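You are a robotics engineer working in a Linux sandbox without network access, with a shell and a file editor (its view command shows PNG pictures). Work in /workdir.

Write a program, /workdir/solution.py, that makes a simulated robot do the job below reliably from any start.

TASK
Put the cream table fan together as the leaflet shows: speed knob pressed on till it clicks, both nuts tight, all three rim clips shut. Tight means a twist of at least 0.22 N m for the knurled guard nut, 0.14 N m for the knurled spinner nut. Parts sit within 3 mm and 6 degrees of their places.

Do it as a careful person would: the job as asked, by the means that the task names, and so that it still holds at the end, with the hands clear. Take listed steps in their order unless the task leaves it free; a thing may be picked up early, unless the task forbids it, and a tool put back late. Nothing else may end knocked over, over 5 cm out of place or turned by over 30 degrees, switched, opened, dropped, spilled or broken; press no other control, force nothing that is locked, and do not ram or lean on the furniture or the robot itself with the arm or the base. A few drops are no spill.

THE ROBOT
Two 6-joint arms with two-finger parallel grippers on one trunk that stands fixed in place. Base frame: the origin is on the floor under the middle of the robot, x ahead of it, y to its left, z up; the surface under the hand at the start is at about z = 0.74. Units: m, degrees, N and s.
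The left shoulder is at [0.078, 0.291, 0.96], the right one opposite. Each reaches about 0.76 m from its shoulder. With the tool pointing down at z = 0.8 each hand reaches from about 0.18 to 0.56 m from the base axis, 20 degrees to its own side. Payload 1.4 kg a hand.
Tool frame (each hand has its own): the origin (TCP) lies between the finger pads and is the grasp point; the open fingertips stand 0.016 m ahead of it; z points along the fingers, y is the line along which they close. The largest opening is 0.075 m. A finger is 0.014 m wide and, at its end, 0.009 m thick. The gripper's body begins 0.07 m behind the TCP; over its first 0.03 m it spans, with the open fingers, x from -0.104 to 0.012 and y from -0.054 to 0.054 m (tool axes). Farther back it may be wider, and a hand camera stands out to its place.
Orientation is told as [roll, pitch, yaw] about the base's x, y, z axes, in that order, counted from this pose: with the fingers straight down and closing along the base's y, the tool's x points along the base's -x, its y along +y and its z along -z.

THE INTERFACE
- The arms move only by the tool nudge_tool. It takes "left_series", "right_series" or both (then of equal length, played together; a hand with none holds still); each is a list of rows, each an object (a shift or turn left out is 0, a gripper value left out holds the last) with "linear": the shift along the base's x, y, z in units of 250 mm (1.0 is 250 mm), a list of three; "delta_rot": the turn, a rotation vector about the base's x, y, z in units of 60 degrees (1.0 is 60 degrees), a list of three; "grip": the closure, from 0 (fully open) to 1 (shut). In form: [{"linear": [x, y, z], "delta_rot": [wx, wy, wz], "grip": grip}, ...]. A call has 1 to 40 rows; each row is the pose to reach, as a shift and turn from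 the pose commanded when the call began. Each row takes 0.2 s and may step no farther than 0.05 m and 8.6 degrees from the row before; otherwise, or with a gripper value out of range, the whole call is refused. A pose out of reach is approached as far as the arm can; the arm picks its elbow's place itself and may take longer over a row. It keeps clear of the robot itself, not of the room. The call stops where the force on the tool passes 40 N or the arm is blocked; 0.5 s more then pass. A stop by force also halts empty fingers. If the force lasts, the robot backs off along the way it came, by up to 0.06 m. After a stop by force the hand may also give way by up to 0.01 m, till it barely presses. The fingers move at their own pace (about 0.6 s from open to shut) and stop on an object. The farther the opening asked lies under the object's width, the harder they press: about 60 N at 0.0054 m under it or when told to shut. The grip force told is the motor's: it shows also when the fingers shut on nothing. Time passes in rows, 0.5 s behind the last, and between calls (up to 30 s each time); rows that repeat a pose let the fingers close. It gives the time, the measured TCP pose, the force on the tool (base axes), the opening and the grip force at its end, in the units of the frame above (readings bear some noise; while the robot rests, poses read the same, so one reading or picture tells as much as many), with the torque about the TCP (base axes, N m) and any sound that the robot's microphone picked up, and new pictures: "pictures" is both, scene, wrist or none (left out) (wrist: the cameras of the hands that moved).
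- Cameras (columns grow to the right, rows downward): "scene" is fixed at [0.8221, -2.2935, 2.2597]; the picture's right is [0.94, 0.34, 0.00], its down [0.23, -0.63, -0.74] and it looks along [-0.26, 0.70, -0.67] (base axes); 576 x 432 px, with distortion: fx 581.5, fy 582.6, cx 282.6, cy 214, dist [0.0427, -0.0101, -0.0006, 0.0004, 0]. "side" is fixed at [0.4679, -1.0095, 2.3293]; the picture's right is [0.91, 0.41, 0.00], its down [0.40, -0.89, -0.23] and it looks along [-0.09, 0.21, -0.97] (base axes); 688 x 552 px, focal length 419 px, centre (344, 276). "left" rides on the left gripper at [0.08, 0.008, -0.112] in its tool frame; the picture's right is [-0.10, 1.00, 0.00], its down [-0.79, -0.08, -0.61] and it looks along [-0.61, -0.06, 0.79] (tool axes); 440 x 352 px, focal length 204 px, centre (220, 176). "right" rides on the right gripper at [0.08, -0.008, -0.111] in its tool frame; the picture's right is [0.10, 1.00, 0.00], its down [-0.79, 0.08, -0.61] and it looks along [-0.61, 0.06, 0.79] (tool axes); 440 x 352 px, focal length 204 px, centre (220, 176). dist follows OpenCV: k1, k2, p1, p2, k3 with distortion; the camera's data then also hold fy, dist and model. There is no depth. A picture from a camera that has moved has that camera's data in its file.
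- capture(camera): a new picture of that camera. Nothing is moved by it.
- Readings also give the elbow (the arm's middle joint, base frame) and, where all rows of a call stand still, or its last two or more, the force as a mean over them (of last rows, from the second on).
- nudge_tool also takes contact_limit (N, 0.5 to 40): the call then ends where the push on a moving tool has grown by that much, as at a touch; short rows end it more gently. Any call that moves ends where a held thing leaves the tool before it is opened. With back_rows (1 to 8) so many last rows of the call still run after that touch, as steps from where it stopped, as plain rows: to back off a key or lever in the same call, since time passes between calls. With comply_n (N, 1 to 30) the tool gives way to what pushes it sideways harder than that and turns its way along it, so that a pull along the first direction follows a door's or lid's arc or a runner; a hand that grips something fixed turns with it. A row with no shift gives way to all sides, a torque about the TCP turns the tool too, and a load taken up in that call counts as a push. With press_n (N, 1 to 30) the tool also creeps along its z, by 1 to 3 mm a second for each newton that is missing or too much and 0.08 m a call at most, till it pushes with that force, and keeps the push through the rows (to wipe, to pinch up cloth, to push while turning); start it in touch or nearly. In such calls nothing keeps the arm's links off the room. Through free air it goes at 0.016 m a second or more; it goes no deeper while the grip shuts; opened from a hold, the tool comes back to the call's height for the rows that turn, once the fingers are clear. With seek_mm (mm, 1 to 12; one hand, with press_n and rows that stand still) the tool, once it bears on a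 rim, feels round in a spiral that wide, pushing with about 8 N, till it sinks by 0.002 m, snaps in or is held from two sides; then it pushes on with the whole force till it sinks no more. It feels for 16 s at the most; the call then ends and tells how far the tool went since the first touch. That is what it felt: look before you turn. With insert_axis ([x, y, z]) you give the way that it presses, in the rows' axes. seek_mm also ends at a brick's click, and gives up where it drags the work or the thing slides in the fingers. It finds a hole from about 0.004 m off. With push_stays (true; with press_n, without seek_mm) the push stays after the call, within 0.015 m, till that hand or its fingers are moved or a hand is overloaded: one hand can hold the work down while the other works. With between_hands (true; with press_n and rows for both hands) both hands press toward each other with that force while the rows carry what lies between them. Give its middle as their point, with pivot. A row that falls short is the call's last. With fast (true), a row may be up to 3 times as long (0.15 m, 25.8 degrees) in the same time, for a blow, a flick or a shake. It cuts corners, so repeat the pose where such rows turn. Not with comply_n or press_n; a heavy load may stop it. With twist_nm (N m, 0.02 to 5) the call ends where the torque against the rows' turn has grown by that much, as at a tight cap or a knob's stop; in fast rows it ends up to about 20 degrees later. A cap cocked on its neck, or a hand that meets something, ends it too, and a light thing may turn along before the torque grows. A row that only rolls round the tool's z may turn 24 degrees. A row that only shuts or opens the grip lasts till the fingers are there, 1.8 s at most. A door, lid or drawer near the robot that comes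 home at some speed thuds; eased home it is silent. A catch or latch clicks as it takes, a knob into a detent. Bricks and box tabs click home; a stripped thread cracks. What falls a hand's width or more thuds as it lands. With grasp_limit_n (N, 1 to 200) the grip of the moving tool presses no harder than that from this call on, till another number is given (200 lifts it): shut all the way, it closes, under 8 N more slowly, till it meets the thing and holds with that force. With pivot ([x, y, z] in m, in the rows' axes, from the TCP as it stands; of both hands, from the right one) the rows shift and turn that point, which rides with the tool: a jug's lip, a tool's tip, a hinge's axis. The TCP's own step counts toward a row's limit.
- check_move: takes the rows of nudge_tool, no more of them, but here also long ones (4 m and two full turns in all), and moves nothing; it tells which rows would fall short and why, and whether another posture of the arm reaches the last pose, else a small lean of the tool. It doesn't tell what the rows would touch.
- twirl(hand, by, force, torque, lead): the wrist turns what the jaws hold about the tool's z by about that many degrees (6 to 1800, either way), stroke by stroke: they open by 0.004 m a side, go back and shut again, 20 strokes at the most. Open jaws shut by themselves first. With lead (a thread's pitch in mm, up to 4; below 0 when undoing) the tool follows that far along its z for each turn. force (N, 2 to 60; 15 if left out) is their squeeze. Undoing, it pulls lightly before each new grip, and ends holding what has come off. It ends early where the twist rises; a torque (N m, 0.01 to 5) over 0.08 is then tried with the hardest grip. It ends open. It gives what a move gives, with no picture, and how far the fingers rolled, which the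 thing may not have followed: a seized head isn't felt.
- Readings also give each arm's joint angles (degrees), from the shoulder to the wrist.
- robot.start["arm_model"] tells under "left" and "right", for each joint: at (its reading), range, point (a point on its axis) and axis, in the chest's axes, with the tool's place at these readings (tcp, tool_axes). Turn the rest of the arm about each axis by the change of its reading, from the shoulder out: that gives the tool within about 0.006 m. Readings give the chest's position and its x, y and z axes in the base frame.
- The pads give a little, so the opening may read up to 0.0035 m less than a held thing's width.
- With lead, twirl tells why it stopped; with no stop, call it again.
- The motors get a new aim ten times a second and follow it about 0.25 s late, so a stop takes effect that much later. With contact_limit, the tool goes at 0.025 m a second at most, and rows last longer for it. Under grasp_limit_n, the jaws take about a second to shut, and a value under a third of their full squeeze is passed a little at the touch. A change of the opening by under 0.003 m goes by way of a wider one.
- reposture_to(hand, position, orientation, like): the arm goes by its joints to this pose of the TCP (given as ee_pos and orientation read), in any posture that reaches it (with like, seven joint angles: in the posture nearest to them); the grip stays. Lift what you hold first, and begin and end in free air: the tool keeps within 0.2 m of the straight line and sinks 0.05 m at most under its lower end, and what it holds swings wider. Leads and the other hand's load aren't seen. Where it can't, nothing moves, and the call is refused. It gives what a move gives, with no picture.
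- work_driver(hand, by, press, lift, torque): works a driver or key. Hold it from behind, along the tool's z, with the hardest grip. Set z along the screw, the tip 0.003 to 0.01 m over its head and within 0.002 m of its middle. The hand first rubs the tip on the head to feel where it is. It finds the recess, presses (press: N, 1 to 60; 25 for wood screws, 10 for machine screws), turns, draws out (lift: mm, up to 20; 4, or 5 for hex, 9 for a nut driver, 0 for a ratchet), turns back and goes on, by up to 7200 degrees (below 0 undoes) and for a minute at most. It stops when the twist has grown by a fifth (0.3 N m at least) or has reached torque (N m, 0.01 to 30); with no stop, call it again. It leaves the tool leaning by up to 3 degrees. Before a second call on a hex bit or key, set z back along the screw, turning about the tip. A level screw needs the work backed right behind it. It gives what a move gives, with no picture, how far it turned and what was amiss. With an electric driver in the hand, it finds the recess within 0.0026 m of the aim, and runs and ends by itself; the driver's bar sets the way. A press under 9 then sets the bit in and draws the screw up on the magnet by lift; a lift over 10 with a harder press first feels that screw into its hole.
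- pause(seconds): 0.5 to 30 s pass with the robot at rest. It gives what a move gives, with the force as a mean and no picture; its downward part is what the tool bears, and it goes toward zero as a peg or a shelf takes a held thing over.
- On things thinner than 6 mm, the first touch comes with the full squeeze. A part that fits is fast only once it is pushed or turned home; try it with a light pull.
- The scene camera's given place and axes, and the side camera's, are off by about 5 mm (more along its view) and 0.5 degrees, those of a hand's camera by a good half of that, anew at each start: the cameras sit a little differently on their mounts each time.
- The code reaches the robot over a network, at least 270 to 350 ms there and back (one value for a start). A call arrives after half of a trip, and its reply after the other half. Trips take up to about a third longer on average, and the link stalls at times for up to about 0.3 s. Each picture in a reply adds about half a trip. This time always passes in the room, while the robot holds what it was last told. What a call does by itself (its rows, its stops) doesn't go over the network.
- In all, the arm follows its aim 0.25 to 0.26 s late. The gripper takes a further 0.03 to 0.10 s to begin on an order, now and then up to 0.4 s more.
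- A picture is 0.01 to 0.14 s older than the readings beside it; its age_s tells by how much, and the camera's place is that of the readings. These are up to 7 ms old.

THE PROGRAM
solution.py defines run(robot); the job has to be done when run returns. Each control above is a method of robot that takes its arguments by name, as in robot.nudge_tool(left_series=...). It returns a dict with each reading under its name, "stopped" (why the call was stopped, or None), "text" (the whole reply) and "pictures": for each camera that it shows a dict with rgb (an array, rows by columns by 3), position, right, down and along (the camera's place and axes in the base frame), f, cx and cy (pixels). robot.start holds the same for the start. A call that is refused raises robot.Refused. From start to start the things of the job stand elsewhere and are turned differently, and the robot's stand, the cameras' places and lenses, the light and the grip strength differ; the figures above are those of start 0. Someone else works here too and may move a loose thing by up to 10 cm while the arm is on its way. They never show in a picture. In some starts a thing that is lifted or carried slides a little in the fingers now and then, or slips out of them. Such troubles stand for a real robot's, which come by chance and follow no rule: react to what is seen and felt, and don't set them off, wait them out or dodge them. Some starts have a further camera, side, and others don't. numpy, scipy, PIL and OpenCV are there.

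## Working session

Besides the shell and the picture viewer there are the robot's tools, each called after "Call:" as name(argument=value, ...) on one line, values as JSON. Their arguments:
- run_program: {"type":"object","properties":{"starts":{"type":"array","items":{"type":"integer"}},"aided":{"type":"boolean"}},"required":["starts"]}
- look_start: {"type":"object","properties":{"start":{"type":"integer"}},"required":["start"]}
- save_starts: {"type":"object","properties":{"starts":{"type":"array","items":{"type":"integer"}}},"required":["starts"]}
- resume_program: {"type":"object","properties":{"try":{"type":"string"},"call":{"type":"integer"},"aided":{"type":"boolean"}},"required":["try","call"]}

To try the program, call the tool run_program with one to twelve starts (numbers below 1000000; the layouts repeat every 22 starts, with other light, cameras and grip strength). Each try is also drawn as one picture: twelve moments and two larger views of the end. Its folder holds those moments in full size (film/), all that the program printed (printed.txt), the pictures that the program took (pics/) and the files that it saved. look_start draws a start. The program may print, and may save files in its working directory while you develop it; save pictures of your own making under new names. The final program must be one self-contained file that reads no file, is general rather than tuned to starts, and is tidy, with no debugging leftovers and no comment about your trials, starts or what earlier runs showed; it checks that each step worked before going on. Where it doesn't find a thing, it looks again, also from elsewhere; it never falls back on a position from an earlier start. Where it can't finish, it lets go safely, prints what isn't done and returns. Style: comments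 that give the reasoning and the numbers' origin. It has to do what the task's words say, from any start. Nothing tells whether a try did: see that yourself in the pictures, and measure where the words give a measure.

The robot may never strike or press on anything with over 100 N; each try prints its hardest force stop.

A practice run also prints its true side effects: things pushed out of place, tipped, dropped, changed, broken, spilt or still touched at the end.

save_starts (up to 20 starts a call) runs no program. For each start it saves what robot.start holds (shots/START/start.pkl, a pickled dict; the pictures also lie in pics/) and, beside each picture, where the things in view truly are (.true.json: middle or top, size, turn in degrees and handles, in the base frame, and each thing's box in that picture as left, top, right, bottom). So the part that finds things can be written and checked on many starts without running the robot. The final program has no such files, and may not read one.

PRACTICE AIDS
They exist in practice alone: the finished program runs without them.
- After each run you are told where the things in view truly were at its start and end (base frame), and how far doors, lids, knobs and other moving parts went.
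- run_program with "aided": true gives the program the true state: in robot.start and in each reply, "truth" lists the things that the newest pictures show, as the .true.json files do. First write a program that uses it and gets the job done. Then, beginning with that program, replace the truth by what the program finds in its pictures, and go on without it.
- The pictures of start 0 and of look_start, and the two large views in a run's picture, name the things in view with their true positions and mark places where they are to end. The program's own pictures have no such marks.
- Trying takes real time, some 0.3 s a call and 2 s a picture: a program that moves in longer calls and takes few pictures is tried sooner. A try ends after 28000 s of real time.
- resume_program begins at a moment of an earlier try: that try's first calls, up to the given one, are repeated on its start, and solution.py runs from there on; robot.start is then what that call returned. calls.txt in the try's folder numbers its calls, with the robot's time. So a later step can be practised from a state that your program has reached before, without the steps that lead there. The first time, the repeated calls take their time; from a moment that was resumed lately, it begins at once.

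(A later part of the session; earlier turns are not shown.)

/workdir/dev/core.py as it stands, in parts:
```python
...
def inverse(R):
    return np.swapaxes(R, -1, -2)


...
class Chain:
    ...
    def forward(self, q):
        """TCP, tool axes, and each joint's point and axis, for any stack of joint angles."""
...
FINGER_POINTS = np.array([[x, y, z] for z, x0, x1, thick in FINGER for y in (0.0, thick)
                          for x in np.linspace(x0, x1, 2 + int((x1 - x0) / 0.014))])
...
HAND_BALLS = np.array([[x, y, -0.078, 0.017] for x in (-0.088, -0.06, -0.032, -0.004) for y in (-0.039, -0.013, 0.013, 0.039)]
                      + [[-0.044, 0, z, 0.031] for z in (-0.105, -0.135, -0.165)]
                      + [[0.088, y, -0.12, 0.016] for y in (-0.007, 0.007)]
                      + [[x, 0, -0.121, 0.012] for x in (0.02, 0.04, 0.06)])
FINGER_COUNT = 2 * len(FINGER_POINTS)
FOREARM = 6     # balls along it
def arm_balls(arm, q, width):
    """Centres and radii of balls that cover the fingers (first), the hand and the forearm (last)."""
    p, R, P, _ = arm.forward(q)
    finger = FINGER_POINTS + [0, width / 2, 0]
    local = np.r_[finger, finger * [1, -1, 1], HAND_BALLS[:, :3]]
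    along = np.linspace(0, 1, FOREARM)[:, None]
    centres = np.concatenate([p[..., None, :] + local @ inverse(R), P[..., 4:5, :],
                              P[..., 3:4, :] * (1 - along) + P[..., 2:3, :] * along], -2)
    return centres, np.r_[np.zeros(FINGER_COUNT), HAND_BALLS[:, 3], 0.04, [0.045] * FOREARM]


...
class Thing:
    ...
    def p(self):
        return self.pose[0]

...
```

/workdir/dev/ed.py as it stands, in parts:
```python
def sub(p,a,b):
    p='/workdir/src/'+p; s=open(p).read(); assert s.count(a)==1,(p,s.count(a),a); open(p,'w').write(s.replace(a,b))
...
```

```bash
cd /workdir; cat src/d_fit.py src/d_tint.py src/e_shapes.py
```

```text
# ---------------------------------------------------------------- fitting shapes to pictures

def circle(radius, z, centre=(0.0, 0.0)):
    count = 72 if radius > 0.03 else 36
    return heading(np.arange(count) * 360 / count) * radius + [*centre, z]


def lathe(*profile, centre=(0.0, 0.0)):
    return np.concatenate([circle(radius, z, centre) for radius, z in profile])


def block(x, y, z):
    return np.array([[a, b, c] for a in x for b in y for c in z])


def hull_of(pixels):
    """Indices of the convex outline, in the order in which (dy, -dx) points outward."""
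    return cv2.convexHull(pixels.astype(np.float32), clockwise=False, returnPoints=False)[:, 0]


def inside(outline, pixels, grow):
    """Which pixels lie in a convex outline that is grown by so many pixels."""
    sides = unit(np.roll(outline, -1, 0) - outline)
    normals = np.c_[sides[:, 1], -sides[:, 0]]
    return (pixels @ normals.T - (outline * normals).sum(1)).max(1) < grow


def hand_solids(tool_pose, width):
    """Convex pieces of a hand: each finger in two parts, the body and the motor."""
    finger = FINGER_POINTS + [0, width / 2, 0]
    parts = [piece * [1, side, 1] for side in (1, -1)
             for piece in (finger[finger[:, 2] > -0.045], finger[finger[:, 2] < -0.035])]
    parts += [block((-0.104, 0.012), (-0.054, 0.054), (-0.056, -0.09)),
              lathe((0.03, -0.09), (0.03, -0.2), centre=(-0.044, 0))]
    return [tool_pose[0] + part @ tool_pose[1].T for part in parts]


def gripper_mask(view, grow):
    """Pixels that the camera's own gripper covers."""
    mask = np.zeros(view.rgb.shape[:2], np.uint8)
    for solid in hand_solids(view.tool(), view.width):
        cv2.fillConvexPoly(mask, cv2.convexHull(view.project(solid).round().astype(np.int32)), 1)
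    return cv2.dilate(mask, np.ones((2 * grow + 1,) * 2, np.uint8)) > 0


class Shape:
    """What a thing shows to a camera, in its own frame (z up from its foot).

    solids: convex clouds of points; the outline of their union counts.
    marks:  convex clouds that stand out from the solids by their colour.
    rings:  flat closed curves, each with what to expect of the brightness: +1 brighter inside,
            -1 darker inside, 0 either, WIRE a thin bright line."""

    def __init__(self, solids=(), marks=(), rings=()):
        self.solids, self.marks, self.rings = list(solids), list(marks), list(rings)

    def contour(self, view, pose, covers):
        """Visible contour points (own frame), their outward normals in the picture, and their kinds."""
        place = lambda points: pose[0] + points @ pose[1].T

        def outline(points):
            pixels = view.project(points)
            return pixels[hull_of(pixels)], norm(points.mean(0) - view.p)

        in_front = lambda points: ((points - view.p) @ view.R[:, 2]).min() > 0.03
        blinds = [outline(c) for c in covers if in_front(c)]
        own = [outline(place(s)) for s in self.solids]
        found = [np.zeros((0, 6))]
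        items = [(s, 0) for s in self.solids + self.marks] + self.rings
        for k, (points, kind) in enumerate(items):
            if not in_front(place(points)):
                continue
            pixels = view.project(place(points))
            order = hull_of(pixels)
            order = np.r_[order, order[0]]
            length = np.r_[0, np.cumsum(norm(np.diff(pixels[order], axis=0)))]
            at = np.arange(0.5, length[-1], max(1.5, length[-1] / 150))
            walk = lambda values, s: np.stack([np.interp(s % length[-1], length, c) for c in values[order].T], 1)
            local = walk(points, at)
            world = place(local)
            where, tangent = view.project(world), unit(walk(pixels, at + 1) - walk(pixels, at - 1))
            keep = ((where > 4) & (where < np.array(view.rgb.shape[1::-1]) - 5)).all(1)
            keep[keep] = ~view.covered()[where[keep, 1].astype(int), where[keep, 0].astype(int)]
            for shade, depth in blinds:
                keep &= ~(inside(shade, where, 1) & (norm(world - view.p) > depth - 0.01))
            for j, (shade, depth) in enumerate(own):
                if k < len(own) and j != k:
                    keep &= ~inside(shade, where, 1)
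                elif len(own) <= k < len(own) + len(self.marks):
                    keep &= ~(inside(shade, where, 1) & (norm(place(points).mean(0) - view.p) > depth + 0.004))
            found.append(np.c_[local, tangent[:, 1], -tangent[:, 0], np.full(len(at), kind)][keep])
        found = np.concatenate(found)
        return found[:, :3], found[:, 3:5], found[:, 5]


WIRE = 2


def find_edges(view, pixels, normals, kinds, reach):
    """How far along each normal the best edge lies (pixels), and how strong it is."""
    steps = np.arange(-reach - 2, reach + 2.01, 0.5)
    spots = pixels[:, None] + steps[:, None] * normals[:, None]
    along = normals[:, None, ::-1] * [1, -1]
    profile = sum(cv2.remap(view.levels(), (spots + s * along).astype(np.float32), None, cv2.INTER_CUBIC,
                            borderMode=cv2.BORDER_REPLICATE) for s in (-0.7, 0, 0.7)) / 3
    slope = profile[:, 4:-2] - profile[:, 2:-4]
    light = profile.mean(2)
    ridge = light[:, 3:-3] - (light[:, :-6] + light[:, 6:]) / 2
    kinds = kinds[:, None]
    # A change of hue counts double: cream and the bench may be equally bright.
    mean = slope.mean(2)
    strength = np.sqrt(mean ** 2 + 4 * slope.var(2))
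    strength = np.where(kinds == 0, strength, np.where(kinds == WIRE, ridge, strength * (kinds * mean < 0)))
    steps = steps[3:-3]
    peak = (strength[:, 1:-1] >= strength[:, :-2]) & (strength[:, 1:-1] > strength[:, 2:])
    worth = peak * np.sqrt(np.maximum(strength[:, 1:-1], 0)) * np.exp(-0.5 * (steps[1:-1] / reach) ** 2)
    row, best = np.arange(len(pixels)), worth.argmax(1) + 1
    a, b, c = (strength[row, best + d] for d in (-1, 0, 1))
    offset = steps[best] + 0.5 * np.clip((a - c) / np.minimum(2 * (a - 2 * b + c), -1e-6), -0.5, 0.5)
    return offset, b * (worth.max(1) > 0)


class Fit:
    """A pose found by fit(), with the share of the visible contour that the pictures bear out."""

    def __init__(self, pose, support):
        self.pose, self.support = pose, support


EDGE = 6.0      # grey levels per pixel from which a change is an edge, not grain


def fit(shape, views, guess, doubt, reaches, covers=(), axes=np.eye(3), pivot=None):
    """Move a shape from a guessed pose till its contours lie on the edges in the views.

    doubt: how far the guess may be off along the three axes (m) and about them (degrees), at a pivot.
    reaches: how far (pixels) edges are sought, round by round."""
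    p, R = guess
    to_pivot = np.eye(6)
    if pivot is not None:
        to_pivot[3:, :3] = np.cross(np.eye(3), pivot - p)
    axes = to_pivot @ np.kron(np.eye(2), axes)
    # Glare swells or shrinks a whole outline by half a pixel; each view gets a term for that.
    pull = np.eye(6 + len(views)) / 0.5 ** 2
    pull[:6, :6] = axes / np.maximum(np.r_[doubt[:3], np.radians(doubt[3:])], 1e-6) ** 2 @ axes.T
    for reach in reaches:
        slopes, offsets, strengths, owners = [], [], [], []
        for k, view in enumerate(views):
            local, normals, kinds = shape.contour(view, (p, R), list(covers) + view.others)
            if len(local) < 6:
                continue
            lever = local @ R.T
            offset, strength = find_edges(view, view.project(p + lever), normals, kinds, reach)
            seen = (p + lever - view.p) @ view.R
            by_shift = np.c_[normals, -(normals * seen[:, :2]).sum(1) / seen[:, 2]] * (view.f / seen[:, 2:]) @ view.R.T
            slopes.append(np.c_[by_shift, np.cross(lever, by_shift), kinds != WIRE])
            offsets.append(offset)
            strengths.append(strength)
            owners.append(np.full(len(local), k))
        if not slopes:
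            return Fit(guess, 0.0)
        slopes, offsets, strengths, owners = map(np.concatenate, (slopes, offsets, strengths, owners))
        J = np.c_[slopes[:, :6], slopes[:, 6:] * (owners[:, None] == np.arange(len(views)))]
        away = np.r_[p - guess[0], rotvec(R @ guess[1].T), np.zeros(len(views))]
        step = np.zeros(J.shape[1])
        for tolerance in np.geomspace(reach, reach / 4, 4):
            # Neighbouring contour points err together, so each counts as good to a pixel only.
            weight = np.clip(strengths / (2 * EDGE), 0, 1) ** 2 / (1 + ((offsets - J @ step) / tolerance) ** 2) ** 2
            step = np.linalg.solve(J.T @ (J * weight[:, None]) + pull, J.T @ (weight * offsets) - pull @ away)
        p, R = p + step[:3], turn(step[3:6]) @ R
    good = (np.abs(offsets - J @ step) < 0.8) & (strengths > EDGE)
    return Fit((p, R), good.sum() / max(len(good), 30))     # a scrap of contour proves nothing


# ---------------------------------------------------------------- finding things by their colour

BLUE, LIGHT = np.eye(2)
CREAM = 0.6 * LIGHT - BLUE


def tint_at(views, points, mix, covers=()):
    """A mix of blueness and brightness at a table of points: the median over the views, NaN where none sees.

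    Glare, and whatever stands higher or lower than the points, falls elsewhere in each view and drops out."""
    seen = []
    for view in views:
        logs = np.log(view.levels() + 12)       # as logarithms, to which the exposure only adds
        image = (mix[0] * (logs[..., 2] - logs[..., 0]) + mix[1] * logs.mean(2)).astype(np.float32)
        image[view.hidden(covers)] = np.nan
        pixels = np.clip(view.project(points), -9, 9999).astype(np.float32)
        seen.append(cv2.remap(image, pixels, None, cv2.INTER_LINEAR, borderValue=np.nan))
    seen = np.sort(seen, 0)
    count = np.isfinite(seen).sum(0, keepdims=True)
    return (np.take_along_axis(seen, (count - 1) // 2, 0) + np.take_along_axis(seen, count // 2, 0))[0] / 2


def summit(places, marks):
    """The middle of the highest peak in a series of marks; None where there is no peak."""
    best = marks.argmax()
    if marks[best] <= max(np.median(marks), marks[0], marks[-1], 0):
        return None
    weight = np.maximum(marks - (marks[best] + np.median(marks)) / 2, 0) * (np.abs(places - places[best]) < 7)
    return float(weight @ places / weight.sum())


class Sign:
    """Level patches at one height of a thing that stand out from their surroundings by a tint."""

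    CELL = 0.0025   # of the map in which they are sought: about a pixel at the distance of the bench

    def __init__(self, height, mix, patches, holes=(), limit=2.0):
        self.height, self.mix, self.patches, self.holes = height, mix, patches, holes
        self.limit = limit      # to the contrast that counts: else anything gaudy would outdo a pale part

    def stencil(self, yaw):
        """Masks of the patches, and of them together with a band round them."""
        size = max(norm(patch[:, :2]).max() for patch in self.patches)
        band = int(np.clip(0.7 * size, 0.01, 0.02) / self.CELL)
        half = int(size / self.CELL) + band + 1
        inner = np.zeros((2 * half + 1,) * 2, np.uint8)
        for value, clouds in ((1, self.patches), (0, self.holes)):
            for cloud in clouds:
                cells = (cloud @ spin(yaw).T)[:, 1::-1] / self.CELL + half
                cv2.fillConvexPoly(inner, cv2.convexHull(cells.round().astype(np.int32)), value)
        window = cv2.dilate(inner, cv2.getStructuringElement(cv2.MORPH_ELLIPSE, (2 * band + 1,) * 2))
        return inner.astype(np.float32), window.astype(np.float32)

    def search(self, views, yaws, allowed, covers):
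        """The likeliest places on the bench, best first: likeness (up to 1) and pose of each."""
        x, y = np.meshgrid(np.arange(0.1, 0.95, self.CELL), np.arange(-0.6, 0.6, self.CELL), indexing="ij")
        feet = np.stack([x, y, np.full_like(x, TABLE)], -1)
        image = tint_at(views, feet + self.height * UP, self.mix, covers)
        known = np.isfinite(image).astype(np.float32)
        image = self.limit * np.tanh(np.nan_to_num(image - np.nanmedian(image)) / self.limit)
        total = lambda values, mask: cv2.filter2D(values, -1, mask, borderType=cv2.BORDER_CONSTANT)
        best, best_yaw = np.zeros(x.shape), np.zeros(x.shape)
        for yaw in yaws:
            # The correlation between the stencil and the map, over the cells that were seen.
            inner, window = self.stencil(yaw)
            count = total(known, window) + 1e-3
            share, mean = total(known, inner) / count, total(image, window) / count
            spread = total(image ** 2, window) / count - mean ** 2 + 0.05 ** 2     # a faint likeness is none
            likeness = (total(image, inner) / count - share * mean) / np.sqrt(np.maximum(share * (1 - share) * spread, 1e-6))
            likeness *= count > 0.7 * window.sum()
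            best_yaw[likeness > best] = yaw
            best = np.maximum(best, likeness)
        peaks = (best == cv2.dilate(best, np.ones((11, 11)))) & (best > 0.3)
        peaks[peaks] = allowed(feet[peaks])
        return [(best[peaks][k], (feet[peaks][k], spin(best_yaw[peaks][k]))) for k in np.argsort(-best[peaks])]


# ---------------------------------------------------------------- the fan and its parts
# Sizes in m, measured in close pictures of the hands' cameras. Each thing has its origin in the
# middle of its foot; the fan has it under the shaft, with x along the hinge and the nose at -y.

STEM = np.array([0.0, -0.0976, 0.023])      # foot of the knob's stem
STEM_TOP = 0.033
FACE = 0.1495                               # the motor's face
PIN = 0.027                                 # a pin stands so far to either side on the face, along x
BOSS_TOP = 0.163                            # thread of the guard nut
COLLAR_TOP = 0.1675                         # the propeller rests here
SHAFT_TOP = 0.2025                          # thread of the spinner nut
BLADE = np.array([[17, -8, 3], [50, -35, 5], [63, -32, 7], [74, -16, 10], [76.5, -1, 12.5], [74, 21, 15.5],
                  [66, 37, 18.5], [49.5, 45.5, 23], [20, 7, 22]]) / 1000
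CLIP_TURNS = (90.0, 210.0, 330.0)           # the first clip goes to the fan's back
CAP = lathe((0.0247, 0.0437), (0.0247, 0.054), (0.022, 0.0565))    # on the front guard
CAGE = np.array([0.0935, 0.0935, 0.056])                            # half axes of the two guards together
HINGE = np.array([0.0955, 0.0, 0.006])      # of a clip that lies along x
CLIP_ANGLES = np.array([0.0, 28, 40, 55, 70, 85, 100, 110])     # from under 25 degrees a clip snaps shut


class Thing:
    """A part: how it looks, what room it takes and where it is."""

    def __init__(self, name, shape, sign, bodies, radius, height, period=None, turn_in=None, extra=()):
        self.name, self.shape, self.sign, self.bodies = name, shape, sign, bodies
        self.radius, self.height = radius, height
        self.period = period    # degrees after which it looks the same; None for a round thing
        self.turn_in = turn_in  # tells the turn of a thing whose outline does not
        self.pose = None
        self.strayed = False    # it is no longer at its pose
        self.holder = None      # the arm that holds it
        self.in_hand = self.as_gripped = None   # its pose in that tool's frame: now, and when gripped or after a slide
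        self.on_fan = None      # its pose in the fan's frame, once it has been put there
        self.outline = np.concatenate([cloud[::1 + len(cloud) // 30] for cloud in shape.solids + shape.marks + list(extra)])
        self.span = norm(self.outline[:, :2]).max() + 0.005

    @property
    def p(self):
        return self.pose[0]

    @property
    def yaw(self):
        return float(bearing(self.pose[1][:, 0]))

    @property
    def tilt(self):
        return float(np.degrees(np.arccos(min(self.pose[1][2, 2], 1))))

    def at(self, local):
        return self.pose[0] + np.asarray(local) @ self.pose[1].T

    def distance(self, points, bodies=None):
        local = (points - self.pose[0]) @ self.pose[1]
        # Far from the thing, its distance need not be exact.
        found = np.maximum(norm(local[..., :2]) - self.span, local[..., 2] - self.height)
        near = found < 0.12
        found[near] = np.min([body(local[near]) for body in bodies or self.bodies], 0)
        return found

    def covers(self):
        return [self.at(solid) for solid in self.shape.solids]


def make_fan():
    base = np.r_[lathe((0.0626, 0.001), (0.0626, 0.013), (0.0606, 0.0226)),
                 lathe((0.0344, 0.001), (0.0344, 0.013), (0.0322, 0.0226), centre=(0, -0.0876))]
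    motor = lathe((0.035, 0.072), (0.041, 0.088), (0.041, 0.143), (0.0385, FACE))
    yoke = [block((s * 0.0425, s * 0.0485), (-0.0118, 0.0118), (0.0226, 0.117)) for s in (1, -1)]
    hinge = [lathe((0.0096, s * 0.0485), (0.0096, s * 0.0563))[:, [2, 0, 1]] + [0, 0, 0.1043] for s in (1, -1)]
    shape = Shape([base, motor, lathe((0.0036, COLLAR_TOP), (0.0036, SHAFT_TOP))] + yoke,
                  hinge + [lathe((0.0145, FACE), (0.0145, BOSS_TOP)),
                           lathe((0.003, STEM[2]), (0.003, STEM_TOP), centre=STEM[:2])],
                  [(circle(0.0385, FACE), 1)])
    bodies = [tube(0, 0.063, 0, 0.023), tube(0, 0.049, 0, 0.023, (0, -0.044)), tube(0, 0.035, 0, 0.023, (0, -0.088)),
              tube(0, 0.003, 0, STEM_TOP, STEM[:2]), tube(0, 0.041, 0.07, FACE), tube(0, 0.015, 0.1, BOSS_TOP),
              tube(0, 0.004, 0.1, SHAFT_TOP), box([0, 0, 0.06], [0.057, 0.012, 0.057])]
    sign = Sign(0.02, CREAM, [base], limit=0.3)
    return Thing("fan", shape, sign, bodies, 0.063, SHAFT_TOP, 360)


def make_knob():
    shape = Shape([lathe((0.0133, 0.0008), (0.0133, 0.0165), (0.0122, 0.018))], rings=[(circle(0.0122, 0.018), 0)])
    return Thing("speed knob", shape, Sign(0.014, BLUE, shape.solids), [tube(0, 0.0133, 0, 0.018)], 0.0133, 0.018)


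def pin_holes_turn(views, pose, turns, covers):
    """By which of the turns the rear guard lies off a pose: its two pin holes are darker than the plate round them."""
    spots = np.r_[circle(0.0012, 0.0015, (PIN, 0))[::6], circle(0.005, 0.0015, (PIN, 0))[::6]]
    points = pose[0] + spots @ inverse(pose[1] @ spin(np.r_[turns, turns + 180]))
    light = np.array([tint_at([view], points, LIGHT, covers) for view in views])
    dark = np.clip(np.nan_to_num(light[..., 6:].mean(2) - light[..., :6].mean(2)), -0.2, 0.2)
    return summit(turns, dark.reshape(-1, len(turns)).sum(0))


def make_rear_guard():
    pin_holes = [(circle(0.0024, 0.0015, (x, 0)), -1) for x in (PIN, -PIN)]
    shape = Shape(marks=[lathe((0.0899, 0.0315), (0.0899, 0.033))],
                  rings=[(circle(0.0364, 0.0015), 1), (circle(0.0147, 0.0015), -1), (circle(0.0847, 0.032), -1),
                         (circle(0.0599, 0.0024), WIRE), (circle(0.0768, 0.0116), WIRE)] + pin_holes)
    bodies = [tube(0, 0.066, 0, 0.004), tube(0.066, 0.08, 0.002, 0.014), tube(0.08, 0.09, 0.012, 0.034)]
    sign = Sign(0.0015, LIGHT, [circle(0.0364, 0)], holes=[circle(0.0147, 0)])
    return Thing("rear guard", shape, sign, bodies, 0.09, 0.034, 180, pin_holes_turn, [circle(0.06, 0), circle(0.077, 0.01)])


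def make_guard_nut():
    shape = Shape([lathe((0.0221, 0), (0.0221, 0.0148))], rings=[(circle(0.0156, 0.0148), 0)])
    return Thing("guard nut", shape, Sign(0.012, -LIGHT, shape.solids), [tube(0, 0.0222, 0, 0.015)], 0.0222, 0.015)


def make_propeller():
    shape = Shape([lathe((0.0198, 0), (0.0198, 0.0255))] + [BLADE @ spin(a).T for a in (0, 120, 240)],
                  rings=[(circle(0.0198, 0.0255), 0), (circle(0.0037, 0.0255), -1)])
    # A blade is steep at the hub and flattens outward: two slabs stand for it.
    slabs = [box(spin(a) @ [x, y, 0.013], half, spin(a) @ about([1, 0, 0], slope)) for a in (0, 120, 240)
             for x, y, half, slope in ((0.028, 0, [0.01, 0.018, 0.001], 35), (0.057, 0.004, [0.02, 0.04, 0.002], 13))]
    return Thing("propeller", shape, Sign(0.015, BLUE, shape.solids), [tube(0, 0.02, 0, 0.0255)] + slabs, 0.077, 0.0255, 120)


def make_spinner():
    shape = Shape([lathe((0.015, 0.0016), (0.0158, 0.0139), (0.0121, 0.019))], rings=[(circle(0.0121, 0.019), 0)])
    sign = Sign(0.015, CREAM, [circle(0.015, 0)], limit=0.25)
    return Thing("spinner nut", shape, sign, [tube(0, 0.0152, 0, 0.019)], 0.0152, 0.019)


TAB_SEEN = 0.45     # a tab in plain sight gets a mark of 0.6 to 0.9, and the bench or the floor under 0.3


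def tab_marks(views, pose, bearings, angles, covers):
    """How a clip's tab would stand out (-1 to 1), for each bearing on the guard and each angle; and from how many pixels.

    At an angle of 0 the tab hangs down from its hinge, shut. It is blue, or white in glare."""
    # Rows across the tab, which is 16 mm wide: two points beside it, five on it, and two beside it.
    across, along = np.meshgrid([-13, -11.5, -6, -3, 0, 3, 6, 11.5, 13], np.linspace(-17, -5, 5))
    tab = np.c_[0 * across.ravel(), across.ravel(), along.ravel()] / 1000
    R = spin(bearings)[:, None] @ about([0, -1, 0], np.asarray(angles, float))
    local = ((spin(bearings) @ HINGE)[:, None, None] + tab @ inverse(R)).reshape(R.shape[:2] + across.shape + (3,))
    points = pose[0] + local @ pose[1].T
    marks, pixels = np.zeros((2,) + R.shape[:2])
    for view in views:
        tint = tint_at([view], points.reshape(-1, len(tab), 3), 1.5 * BLUE + LIGHT, covers).reshape(points.shape[:-1])
        contrast = tint[..., 2:7].mean(-1) - np.maximum(tint[..., :2].mean(-1), tint[..., 7:].mean(-1))
        # Nothing counts that is seen through the cage, for which an ellipsoid stands.
        sight = pose[1].T @ (view.p - pose[0]) - local[..., 4, :]
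        start, way = local[..., 4, :] / CAGE, unit(sight / CAGE)
        contrast[norm(start + np.maximum(-(start * way).sum(-1), 0)[..., None] * way) < 1] = np.nan
        area = 0.016 * 0.018 * np.abs((unit(sight) * R[..., None, :, 0]).sum(-1)) * (view.f / norm(sight)) ** 2
        marks += (area * np.nan_to_num(np.clip(contrast / 0.25, -1, 1))).mean(-1)
        pixels += (area * np.isfinite(contrast)).mean(-1)
    return marks / (pixels + 40), pixels      # a few pixels prove little


def tabs_turn(views, pose, turns, covers):
    """By which of the turns the front guard lies off a pose: only its clips show that, whether open or shut."""
    marks = [tab_marks(views, pose, turns + clip, CLIP_ANGLES, covers)[0].max(1) for clip in CLIP_TURNS]
    marks = np.maximum(marks, 0).sum(0)
    return summit(turns, marks) if marks.max() > TAB_SEEN else None


def make_front_guard():
    shape = Shape(marks=[CAP, lathe((0.0927, 0.0008), (0.0927, 0.0062))],
                  rings=[(circle(0.058, 0.0388), WIRE), (circle(0.0772, 0.0279), WIRE)])
    dome = [(0.0935, 0.007), (0.087, 0.019), (0.079, 0.029), (0.068, 0.035), (0.055, 0.041), (0.036, 0.044), (0.025, 0.0565)]
    clips = [box(spin(a) @ [0.106, 0, 0.008], [0.013, 0.009, 0.007], spin(a)) for a in CLIP_TURNS]
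    sign = Sign(0.0565, BLUE, [circle(0.0235, 0)])
    tab_ends = [block([0.115], (-0.009, 0.009), (0.004, 0.014)) @ spin(a).T for a in CLIP_TURNS]
    return Thing("front guard", shape, sign, [tube(0, r, 0, z) for r, z in dome] + clips, 0.0935, 0.0565, 120, tabs_turn, tab_ends)
```

```bash
cd /workdir; cp -r src dev/old/src_038; cat > /tmp/e1.py <<'EOF'
import sys
sys.path.insert(0,'dev')
from ed import *
sub('c_move.py','''    p, R, P, _ = arm.forward(q)
    finger = FINGER_POINTS''','''    p, R, P, A = arm.forward(q)
    finger = FINGER_POINTS''')
sub('c_move.py','''    centres = np.concatenate([p[..., None, :] + local @ inverse(R), P[..., 4:5, :],
                              P[..., 3:4, :] * (1 - along) + P[..., 2:3, :] * along], -2)
    return centres, np.r_[np.zeros(FINGER_COUNT), HAND_BALLS[:, 3], 0.04, [0.045] * FOREARM]''',
'''    motor = P[..., 3:4, :] - 0.015 * A[..., 3:4, :]     # that of joint 4 stands out to one side
    centres = np.concatenate([p[..., None, :] + local @ inverse(R), P[..., 4:5, :], motor,
                              P[..., 3:4, :] * (1 - along) + P[..., 2:3, :] * along], -2)
    return centres, np.r_[np.zeros(FINGER_COUNT), HAND_BALLS[:, 3], 0.04, 0.05, [0.045] * FOREARM]''')
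EOF
python3 /tmp/e1.py; grep -n "FOREARM\|arm_balls" src/*.py dev/*.py | grep -v "dev/core.py"; cat dev/dry.py | head -150; cat dev/dry2.py
```

```text
src/c_move.py:18:FOREARM = 6     # balls along it
src/c_move.py:21:def arm_balls(arm, q, width):
src/c_move.py:26:    along = np.linspace(0, 1, FOREARM)[:, None]
src/c_move.py:30:    return centres, np.r_[np.zeros(FINGER_COUNT), HAND_BALLS[:, 3], 0.04, 0.05, [0.045] * FOREARM]
src/f_plan.py:7:FOREARM_BERTH = 0.03                                # the robot itself stops a hand 4 cm from the other forearm
src/f_plan.py:42:        centres, radii = arm_balls(other, other.joints(), other.width)
src/f_plan.py:45:        radii[-FOREARM:] += FOREARM_BERTH
src/f_plan.py:50:        return clearance([self.other_arm(arm)], centres, radii + FOREARM_BERTH * (np.arange(len(radii))[::-1] < FOREARM))
src/f_plan.py:64:            centres, radii = arm_balls(arm, q[fine], arm.width)
src/f_plan.py:210:        balls = arm_balls(arm, q[good], arm.width)
src/h_carry.py:142:            centres, radii = arm_balls(arm, np.array([q[fine], above[fine]]), width)
src/i_build.py:445:            centres, radii = arm_balls(arm, q[good], 0)
dev/clips.py:15:        cs,rs=arm_balls(arm,q[good],0); keep=np.r_[np.tile(FINGER_POINTS[:,2],2)<0.004,np.ones(len(rs)-FINGER_COUNT,bool)]
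dev/core0.py:496:def arm_balls(arm, q, width):
dev/core0.py:1086:        centres, radii = arm_balls(self.other(arm), self.other(arm).joints(), self.other(arm).width)
dev/core0.py:1101:            centres, radii = arm_balls(arm, q[fine], arm.width if width is None else width)
dev/core0.py:1273:            centres, radii = arm_balls(arm, q[fine], width)
dev/core0.py:1275:            room = np.minimum(clearance(obstacles, centres, radii), clearance(obstacles, *arm_balls(arm, above[fine], width)))
dev/exp.py:55:        c,r=arm_balls(arm,q[ok],width); tips=np.r_[np.tile(FINGER_POINTS[:,2],2)>-0.02,np.zeros(len(r)-FINGER_COUNT,bool)]
dev/fore.py:11:        arm=getattr(b,hand); C,rad=arm_balls(arm,arm.joints(),arm.width); k=slice(-FOREARM-1,None)
dev/fore.py:14:        hb=min(((d(C[FINGER_COUNT:-FOREARM-1])-rad[FINGER_COUNT:-FOREARM-1]).min(),nm) for nm,d in obs.items())
dev/survey.py:29:            q=a.solve(*survey_pose(a,row)); c,r=arm_balls(a,np.linspace(q0,q,20),0.075); q0=q
dev/t6.py:8:        cs,r=arm_balls(a,q[ok],h.opening); d=c(cs)-r
dev/t7.py:10:        (c0,r0),(c1,r1)=[arm_balls(a,a.q,a.width) for a in A]
dev/t8.py:4:c,r=arm_balls(a,a.joints(),a.width); print([ (f(c)-r).min().round(3) for f in b.obstacles(a)])
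"the whole job without physics or pictures: tests the planning on the true layouts"
import os,sys,json,glob,pickle,time; sys.path.insert(0,'/workdir/dev')
from core import *
import core
np.set_printoptions(linewidth=200,suppress=True,precision=3)
NAMES={'fan':'cream table fan','speed knob':'speed knob','rear guard':'rear guard','guard nut':'knurled guard nut','propeller':'blue propeller','spinner nut':'knurled spinner nut','front guard':'front guard'}
def true_pose(T,t):
    x=T[NAMES[t.name]]; c=np.array(x['centre'])
    if t.name=='fan': c=c+0.03*heading(x['yaw']+90)
    return np.r_[c[:2],x['foot_top_z'][0]],spin(x['yaw']+(6 if t.name=='propeller' else 0))
def put(a,pose):
    q=a.solve(*pose); a.q=q-a.bias(q,0); a.aim=a.read=a.told.forward(a.q)[:2]
class Fake:
    Refused=ZeroDivisionError
    def __init__(s,k): s.start=pickle.load(open(f'/workdir/shots/{k}/start.pkl','rb'))
class Dry(Fitter):
    out=''; rows=0; calls=0; pics=0; near=None; turned=0; shut=()
    def play(s,arm,p,R,width=None,**o):
        s.rows+=len(p); s.calls+=1; stop=None
        P=np.r_[[arm.aim[0]],p]; Q=np.r_[[arm.aim[1]],R]
        assert norm(np.diff(P,axis=0)).max()<0.05 and np.degrees(norm(rotvec(Q[1:]@inverse(Q[:-1])))).max()<8.6
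        arm.aim=arm.read=(p[-1],R[-1]); arm.q=arm.told.solve(*arm.read)
        if width is not None:
            arm.width=width
            if width==0 and o['grasp_limit_n']!=30:
                t=min(s.things[1:],key=lambda t:t.distance(arm.pose()[0][None])[0]); arm.width=s.holds[t].width
        if 'twist_nm' in o:
            s.turned+=1
            if s.turned%4==0 or o['twist_nm']>0.2: stop='torque'
        for t in s.things:
            if t.holder: t.pose=compose(t.holder.pose(),t.in_hand)
        return {'stopped':stop,'heard':'snap','text':''}
    def look(s,arm): s.pics+=1; return None
    def confirm(s,*a): pass
    def track_fan(s,*a): pass
    def track_load(s,*a): pass
    def refit(s,t,*a):
        t.strayed=False; return True
    def locate(s,t,*a,**k): t.strayed=False; t.pose=(t.p,spin(t.yaw+s.random.uniform(-10,10))); return True
    def lift_off(s,*a): return False
    def measure_nut(s,arm,nut,place): s.place(nut,(s.fan.at(place),np.eye(3))); return 0
    def seated(s,part,seat,views,proud=0): s.place(part,(s.fan.at(seat),spin(part.yaw))); return True
    def is_shut(s,c,v): return c in s.shut
    def push_clip(s,c,l):
        m,arm,R=max((s.pusher(a,c) for a in s.arms),key=lambda w:w[0]); s.out+=' c%s%.1f'%(arm.name[0],m); super().push_clip(c,l); s.shut=(*s.shut,c)
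    def pick(s,part,plan):
        s.out+=' %s:%s%.1f/%d'%(part.name[:3],plan.arm.name[0],plan.mark,s.holds[part].cost[plan.row,0]/.003+.5); super().pick(part,plan)
    def drag(s,d):
        v=d.hubs[-1]-d.hubs[0]; a=np.radians(bearing(v)-s.propeller.yaw-bearing(d.spot))
        s.out+=' DRAG:%s%s%d@%d,dn%d,m%.1f'%(d.arm.name[0],'o'*int(norm(d.spot)>.06),norm(v)*1000,bearing(v),11*np.cos(a)-15*np.sin(a),d.mark); super().drag(d)
    def follow(s,*a,push=0,**k): return super().follow(*a,**k)
    def lean_on(s,arm,push=0):
        if push>9: s.sounds+='snap'; s.out+=' press:%s%d'%(arm.name[0],np.degrees(np.arccos(-arm.pose()[1][2,2])))
        return super().lean_on(arm,push)
    def track_clips(s,*a): pass
    def set_down(s,*a): s.out+='>'; super().set_down(*a)
    def stroke_ease(s,*a):
        r=super().stroke_ease(*a); s.out+=' s%d'%r[0]; return r
    def watch(s,*a,**k):
        r=super().watch(*a,**k); s.out+='' if r else '-w'; return r
core.fit=lambda *a,**k:Fit(None,0)
def layout(k,shift=(-0.008,0,0)):
    T={}
    for f in glob.glob(f'/workdir/shots/{k}/pics/*.true.json')+glob.glob(f'/workdir/shots/{k+22}/pics/*.true.json'):
        for x in json.load(open(f))['things']: T.setdefault(x['name'],x)
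    b=Dry(Fake(k))
    for t in b.things: p,R=true_pose(T,t); t.pose=(p+shift,R)
    for a in b.arms: put(a,(np.array([0.26,0.38*a.side,1.03]),tool(15*a.side,8)))
    f=f'/workdir/dev/state/cl_{k%22}.pkl'
    if os.path.exists(f):
        P,(corner,field,voxel)=pickle.load(open(f,'rb'))
        for t in b.things: t.pose=(np.r_[P[t.name][0][:2],TABLE],P[t.name][1])
        b.clutter=lambda points: ndimage.map_coordinates(field, np.moveaxis((points - corner) / voxel, -1, 0), order=1, mode="nearest")
    else:
        x=T['leaflet']; u,v=np.meshgrid(np.linspace(-.2,.2,30),np.linspace(-.18,.18,30)); y=x['yaw']
        tree=cKDTree(np.array(x['centre'])+shift+u.reshape(-1,1)*heading(y)+v.reshape(-1,1)*(heading(y+90)+UP)*0.707)
        b.clutter=lambda p:np.minimum(tree.query(p,distance_upper_bound=0.1)[0],0.1)-0.012
    b.add_to_area([circle(t.radius,0,t.p[:2]) for t in b.things]+[b.fan.at(circle(0.03,0,STEM[:2]))])
    return b
if __name__=='__main__':
  for k in map(int,sys.argv[1:]):
    b=layout(k); t0=time.time()
    try:
        for step in (b.fit_knob,b.fit_rear_guard,b.fit_guard_nut,b.fit_propeller,b.fit_spinner,b.fit_front_guard,b.shut_clips,b.clear_hands): step()
    except Trouble as e: b.out+=' !!! '+str(e)
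    print(k,b.out,'| %d calls %d pics %ds'%(b.calls,b.pics,time.time()-t0),flush=True)
"dry2.py RUN[:seed] ...: kinematic dry run from a run's real stock; a seed moves one part by up to 10 cm"
import sys; sys.path.insert(0,'/workdir/dev')
from st import *
def stock(run):
    D=dumps(run); n=next(int(l.split()[0]) for l in open(folder(run)+'/trace.txt') if 'fit_knob()' in l)
    b=build(run,D,next(d for d in D if d[0]>n))
    for a in b.arms: put(a,(np.array([0.28,0.38*a.side,1.04]),tool(15*a.side,22))); a.width=OPEN
    return b
def move(b,seed,t=None):
    r=np.random.default_rng(seed); t=t or b.things[1+r.integers(6)]
    for _ in range(200):
        p=t.p+r.uniform(0.04,0.1)*heading(r.uniform(0,360))
        if b.space(t,p[None])[0]>0.0: break
    else: return
    b.out+=' [%s %s]'%(t.name,((p-t.p)*1000).round()[:2]); t.pose=(p,t.pose[1]); b.add_to_area([circle(0.012,0,p[:2])])
if __name__=="__main__":
  core.fit=lambda *a,**k:Fit(None,0)
  for a in sys.argv[1:]:
    b=stock(a.split(':')[0]); t0=time.time()
    if ':' in a: move(b,int(a.split(':')[1]))
    try:
        for step in (b.fit_knob,b.fit_rear_guard,b.fit_guard_nut,b.fit_propeller,b.fit_spinner,b.fit_front_guard,b.shut_clips,b.clear_hands): step()
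    except Trouble as e: b.out+=' !!! '+str(e)
    print(a,b.out,'| %d calls %d pics %ds'%(b.calls,b.pics,time.time()-t0),flush=True)
```

```bash
cd /workdir; cat dev/trace.py; cat dev/st.py; cat dev/slides.py; ls runs | tail -30
```

```text
# ======== development tracing (not part of the final program)
import pickle as _pickle, time as _time, traceback as _tb
NAMES={'fan':'cream table fan','speed knob':'speed knob','rear guard':'rear guard','guard nut':'knurled guard nut','propeller':'blue propeller','spinner nut':'knurled spinner nut','front guard':'front guard'}
np.set_printoptions(linewidth=220,suppress=True,precision=3)
def mm(v): return (np.asarray(v,float)*1000).round(1)
class T:
    out=None; depth=0; n=0; clock=0; truth={}; fresh=set(); frame=None; b=None; hook=None
def say(*a):
    print('%4d %5.0f '%(T.n,T.clock)+'  '*T.depth+' '.join(str(x) for x in a),file=T.out,flush=True)
def extra(r):
    return ' | '.join(l for l in r['text'].split('\n') if l.strip() and not l.startswith(('left_','right_','chest','clock','left joints','right joints','truth')))[:300]
class Rec:
    def __init__(s,robot,file):
        s.r=robot; s.Refused=robot.Refused; s.start=robot.start; s.f=file; T.n=-1; s.keep('start',{},s.start)
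    def keep(s,name,kw,r):
        T.n+=1; T.clock=r.get('clock',T.clock)
        if s.f:
            d=dict(r); d['pictures']={c:{k:v for k,v in p.items() if k!='rgb'} for c,p in (r.get('pictures') or {}).items()}
            _pickle.dump((name,kw,d),s.f); s.f.flush()
        t=r.get('truth') or []
        if isinstance(t,dict): t=t.get('things',[])
        T.fresh=(T.fresh if name=='capture' else set())|({x['name'] for x in t} if r.get('pictures') else set())
        for x in t: T.truth[x['name']]=x
        if name=='nudge_tool':
            e=extra(r); h='left' if 'left_series' in kw else 'right'
            if e or r['stopped']: say('!!',h,r['stopped'],'|',e,'F',r[h+'_wrist_force'],'T',r[h+'_torque'])
        if T.hook: T.hook()
    def __getattr__(s,name):
        def f(**kw):
            r=getattr(s.r,name)(**kw); s.keep(name,kw,r); return r
        return f
def raw_truth(t):
    x=T.truth.get(NAMES[t.name])
    if not x: return None
    c=np.array(x['centre'])
    if t.name=='fan': c=c+0.03*heading(x['yaw']+90)
    return np.r_[c[:2],x['foot_top_z'][0]],x['yaw']+(6 if t.name=='propeller' else 0),x['tilt']
def true_of(t):
    r=raw_truth(t)
    if r is None or T.frame is None: return None
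    a,s=T.frame; return spin(a)@r[0]+s,r[1]+a,r[2]
def vs(t):
    if t.pose is None: return 'None'
    s='%s y%.1f t%.1f'%(mm(t.p),t.yaw,t.tilt); r=true_of(t)
    if r and NAMES[t.name] in T.fresh:
        s+=' err%s'%mm(t.p-r[0])+(' y%.1f'%wrap(t.yaw-r[1],t.period) if t.period else '')+' tt%s'%r[2]
        f=T.b.fan
        if t is not f and NAMES['fan'] in T.truth and norm((t.p-f.p)[:2])<0.12 and (t.holder or t.on_fan):
            a,c=raw_truth(t),raw_truth(f); s+=' | on fan %s true %s y%.0f'%(mm(relative(f.pose,t.pose)[0]),mm(spin(-c[1])@(a[0]-c[0])),a[1]-c[1])
    return s
def brief(x):
    if isinstance(x,(Thing,Arm)): return x.name
    if isinstance(x,Plan): return 'Plan(%.2f %s row%d way%d turn%d)'%(x.mark,x.arm and x.arm.name,x.row,x.way,x.turned)
    if isinstance(x,Drag): return 'Drag(%.2f %s %s %s)'%(x.mark,x.arm.name,mm(x.spot[:2]),mm(x.hubs[-1]-x.hubs[0]))
    if isinstance(x,(float,np.floating)): return '%.4g'%x
    if isinstance(x,np.ndarray): return str(x) if x.size<4 else '.'
    if isinstance(x,View): return 'v'
    if isinstance(x,dict): return 'stopped' if x.get('stopped') else '{}'
    if isinstance(x,(tuple,list)): return '('+','.join(map(brief,x[:7]))+')'
    if callable(x): return 'f'
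    return str(x)
def traced(name,enter=False,more=None):
    if not hasattr(Fitter,name): return
    f=getattr(Fitter,name)
    def g(s,*a,**k):
        head=name+'('+','.join(map(brief,a))+')'; t0=_time.process_time()
        if enter: say(head); T.depth+=1
        try: r=f(s,*a,**k)
        except Trouble as e:
            T.depth-=enter; say('XX',name,e); raise
        T.depth-=enter; dt=_time.process_time()-t0
        if not enter or r is not None or more: say('=' if enter else head,'->',brief(r),more(s,r,*a) if more else '','cpu%.0f'%dt if dt>3 else '')
        return r
    g.__name__=name; setattr(Fitter,name,g)
for n in 'fit_knob fit_rear_guard fit_guard_nut fit_propeller fit_spinner fit_front_guard shut_clips clear_hands look_ahead fetch pick relay set_down drag find_again bring align lower feel_in lift_off put_on start_nut clip_views turn_front push_clip rescue touch shift make_room'.split(): traced(n,True)
for n in 'plan_drag watch settle seated is_shut measure_nut stroke_ease pusher'.split(): traced(n)
for n in 'confirm locate'.split(): traced(n,more=lambda s,r,t,*a:vs(t))
traced('refit',more=lambda s,r,t,*a:vs(t))
traced('track_fan',more=lambda s,r,*a:vs(s.fan))
traced('track_load',more=lambda s,r,arm,*a:vs(s.held(arm)))
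traced('grip',more=lambda s,r,arm,*a:'w%s F%s'%(mm(arm.width),r[arm.name+'_grasp_force']))
traced('swing',more=lambda s,r,arm,*a:'T%s az%.0f'%(r[arm.name+'_torque'],bearing(arm.pose()[1][:,1])-90))
traced('track_clips',more=lambda s,r,*a:vs(s.front))
traced('lean_on',more=lambda s,r,arm,*a:'p%s F%s'%(mm(arm.pose()[0]),r[arm.name+'_wrist_force']))
traced('go',more=lambda s,r,arm,pose:'off%s lag%s'%(mm(arm.pose()[0]-pose[0]),mm(arm.aim[0]-arm.read[0])))
def _stock(s,r):
    if T.truth:
        ts=[t for t in s.things if raw_truth(t)]; A=np.array([raw_truth(t)[0] for t in ts]); B=np.array([t.p for t in ts]); a,b=A-A.mean(0),B-B.mean(0)
        ang=np.degrees(np.arctan2(np.cross(a,b)[:,2].sum(),(a*b)[:,:2].sum())); T.frame=ang,B.mean(0)-spin(ang)@A.mean(0); T.fresh=set(NAMES.values())
        say('frame',ang.round(2),mm(T.frame[1]))
    for t in s.things: say(t.name,vs(t))
    return ''
traced('take_stock',True,_stock)
_fit=fit
_rd=relief_distance
def relief_distance(top):
    np.save('clutter.npy',top.astype('u1')); return _rd(top)
def dump(*x):
    if T.dump: _pickle.dump((T.n,)+x,T.dump); T.dump.flush()
def _state():
    b=T.b; ch=lambda c:(c.home,c.limits,c.points,c.axes,c.tcp,c.frame)
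    return dict(things={t.name:(t.pose,t.holder and t.holder.name,t.in_hand,t.on_fan,t.strayed) for t in b.things},arms=[(ch(a.levelled),a.errors,a.q,a.trailing,a.read,a.width) for a in b.arms],
                truth=dict(T.truth),fresh=set(T.fresh),frame=T.frame,area=b.area)
def _views(views): return [{**{k:x for k,x in v.__dict__.items() if k in('q','trailing','width','read_tool','f','centre','read','p','R','n')},'hand':v.arm.name,'others':[o.astype('f4') for o in v.others]} for v in views]
_look=Fitter.look
def _l(s,arm):
    v=_look(s,arm); v.n=T.n; return v
Fitter.look=_l
_locate=Fitter.locate
def _lo(s,thing,views,*a,**k):
    dump('locate',thing.name,_views(views),a,k,_state(),None); T.quiet=True
    try: return _locate(s,thing,views,*a,**k)
    finally: T.quiet=False
Fitter.locate=_lo
T.dump=None; T.quiet=False
def fit(shape,views,guess,doubt,reaches,covers=(),axes=np.eye(3),pivot=None):
    r=_fit(shape,views,guess,doubt,reaches,covers,axes,pivot); name=next((t.name for t in T.b.things if t.shape is shape),'head')
    if not T.quiet: dump('fit',name,_views(views),(guess,doubt,reaches,[c.astype('f4') for c in covers],axes),(r.pose,r.support),_state())
    say('  fit',name,len(views),'s%.2f'%r.support,mm(r.pose[0]-guess[0]),np.degrees(rotvec(r.pose[1]@guess[1].T)).round(1))
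    return r
def tell_truth(s,things):
    if not T.truth: return
    s.robot.capture(camera='scene')
    for t in things:
        x=T.truth.get(NAMES[t.name]); f=raw_truth(s.fan)
        if x: say('TRUTH',t.name,'fresh' if x['name'] in T.fresh else 'old',x['centre'],'z',x['foot_top_z'],'yaw',x['yaw'],'tilt',x['tilt'],'from fan',mm(spin(-f[1])@(np.array(x['centre'])-f[0])))
_clear=Fitter.clear_hands
def _cl(s):
    tell_truth(s,[t for t in s.things if t.strayed or t.holder]); return _clear(s)
_cl.__name__='clear_hands'; Fitter.clear_hands=_cl
class Enough(BaseException): pass
_again=Fitter.find_again
def _ag(s,thing):
    try: return _again(s,thing)
    except Trouble:
        T.lost+=1
        if T.truth and T.lost>=LOST:
            tell_truth(s,[thing]); raise Enough
        raise
T.lost=0; LOST=2
Fitter.find_again=_ag
_init=Fitter.__init__
def _i(s,robot): T.b=s; _init(s,robot)
Fitter.__init__=_i
def stop_after(name):
    f=getattr(Fitter,name)
    def g(s,*a):
        try: f(s,*a)
        finally: raise Enough
    g.__name__=name; setattr(Fitter,name,g)
_run=run
def run(robot):
    T.out=open('trace.txt','w'); T.dump=open('dump.pkl','wb'); t0=_time.time()
    try: _run(Rec(robot,open('log.pkl','wb')))
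    except Enough: print('ended early: lost')
    finally: print('calls',T.n,'clock',T.clock,'real %.0f cpu %.0f'%(_time.time()-t0,_time.process_time()))
"states from dump.pkl: D=dumps(run); b=build(run,entry,cls); views(run,b,entry)"
import sys,pickle,glob,os; sys.path.insert(0,'/workdir/dev')
from dry import *
from again import log,folder,tile,numbers,show
def dumps(run):
    D=[]; f=open(folder(run)+'/dump.pkl','rb')
    while True:
        try: D.append(pickle.load(f))
        except Exception: return D
def at(D,n,name=None,kind=None): return [d for d in D if d[0]<=n and name in(None,d[2]) and kind in(None,d[1])][-1]
_L={}
def LOG(run):
    if run not in _L: _L[run]=log(run)
    return _L[run]
class Start:
    Refused=ZeroDivisionError
    def __init__(s,run):
        s.start=dict(LOG(run)[0][2]); s.start['pictures']={c:dict(p,rgb=np.zeros((352,440,3),np.uint8)) for c,p in s.start['pictures'].items()}
def build(run,D,d,cls=Dry):
    b=cls(Start(run)); s=d[6]
    for a,(ch,err,q,tr,read,w) in zip(b.arms,s['arms']):
        a.levelled=Chain(*ch); a.set_errors(err); a.q,a.trailing,a.read,a.width=q,tr,read,w; a.aim=read
    for t in b.things:
        t.pose,h,t.in_hand,t.on_fan,t.strayed=s['things'][t.name][:5]; t.holder=h and getattr(b,h); t.as_gripped=t.in_hand
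    b.area=s['area']; f=folder(run)+'/clutter.npy'
    if os.path.exists(f): b.clutter=relief_distance(np.load(f).astype('f4'))
    b.truth,b.frame=s['truth'],s['frame']
    return b
def picture(run,n,hand):
    L=LOG(run); k=numbers(run)[sum(bool(x[2]['pictures']) for x in L[:n])]
    return cv2.imread(folder(run)+f'/pics/{k}_{hand}.png')[...,::-1].copy()
def views(run,b,d):
    out=[]
    for s in d[3]:
        v=View.__new__(View); v.__dict__.update(s); v.arm=getattr(b,s['hand']); v.rgb=picture(run,s['n'],s['hand']); v._levels=v._covered=None; out.append(v)
    return out
import core; core.fit=fit
"slides.py GLOB: the true in-hand pose of the held part at each track_load, where it changes; and the fits' supports"
import sys; sys.path.insert(0,'/workdir/dev')
from st import *
import re
for f in sorted(glob.glob('/workdir/runs/%s/trace.txt'%sys.argv[1])):
    run=f.split('/')[-2]; S=[]
    for l in open(f):
        m=re.search(r'fit (speed knob|rear guard|guard nut|propeller|spinner nut|front guard) (\d) s([\d.]+) \[(.*?)\] \[(.*?)\]',l)
        if m: S.append((m[1],int(m[2]),float(m[3]),np.array(m[4].split(),float),np.array(m[5].split(),float))); continue
        if 'track_load' in l and S:
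            best=max(S[1:],key=lambda s:s[2]) if S[1:] else None
            if best and best[2]>S[0][2]+0.05 or S[0][2]<0.5:
                e=re.search(r't([\d.]+) err\[(.*?)\].*?tt(\d+)',l)
                print(run[:3],run[9:],l.split()[0],S[0][0],'views',S[0][1],'first %.2f'%S[0][2],'best %.2f'%best[2],best[3],best[4][:2],'| err',e and (e[2],e[1],e[3]))
        S=[]
034_start128
034_start131
034_start134
034_start135
034_start137
034_start138
034_start139
034_start140
034_start144
034_start22
034_start31
035_start128
035_start131
036_start131
037_start128
037_start131
037_start31
038_start128
038_start131
038_start158
038_start164
038_start165
038_start167
038_start168
038_start169
038_start170
038_start171
038_start173
038_start174
039_start131
```

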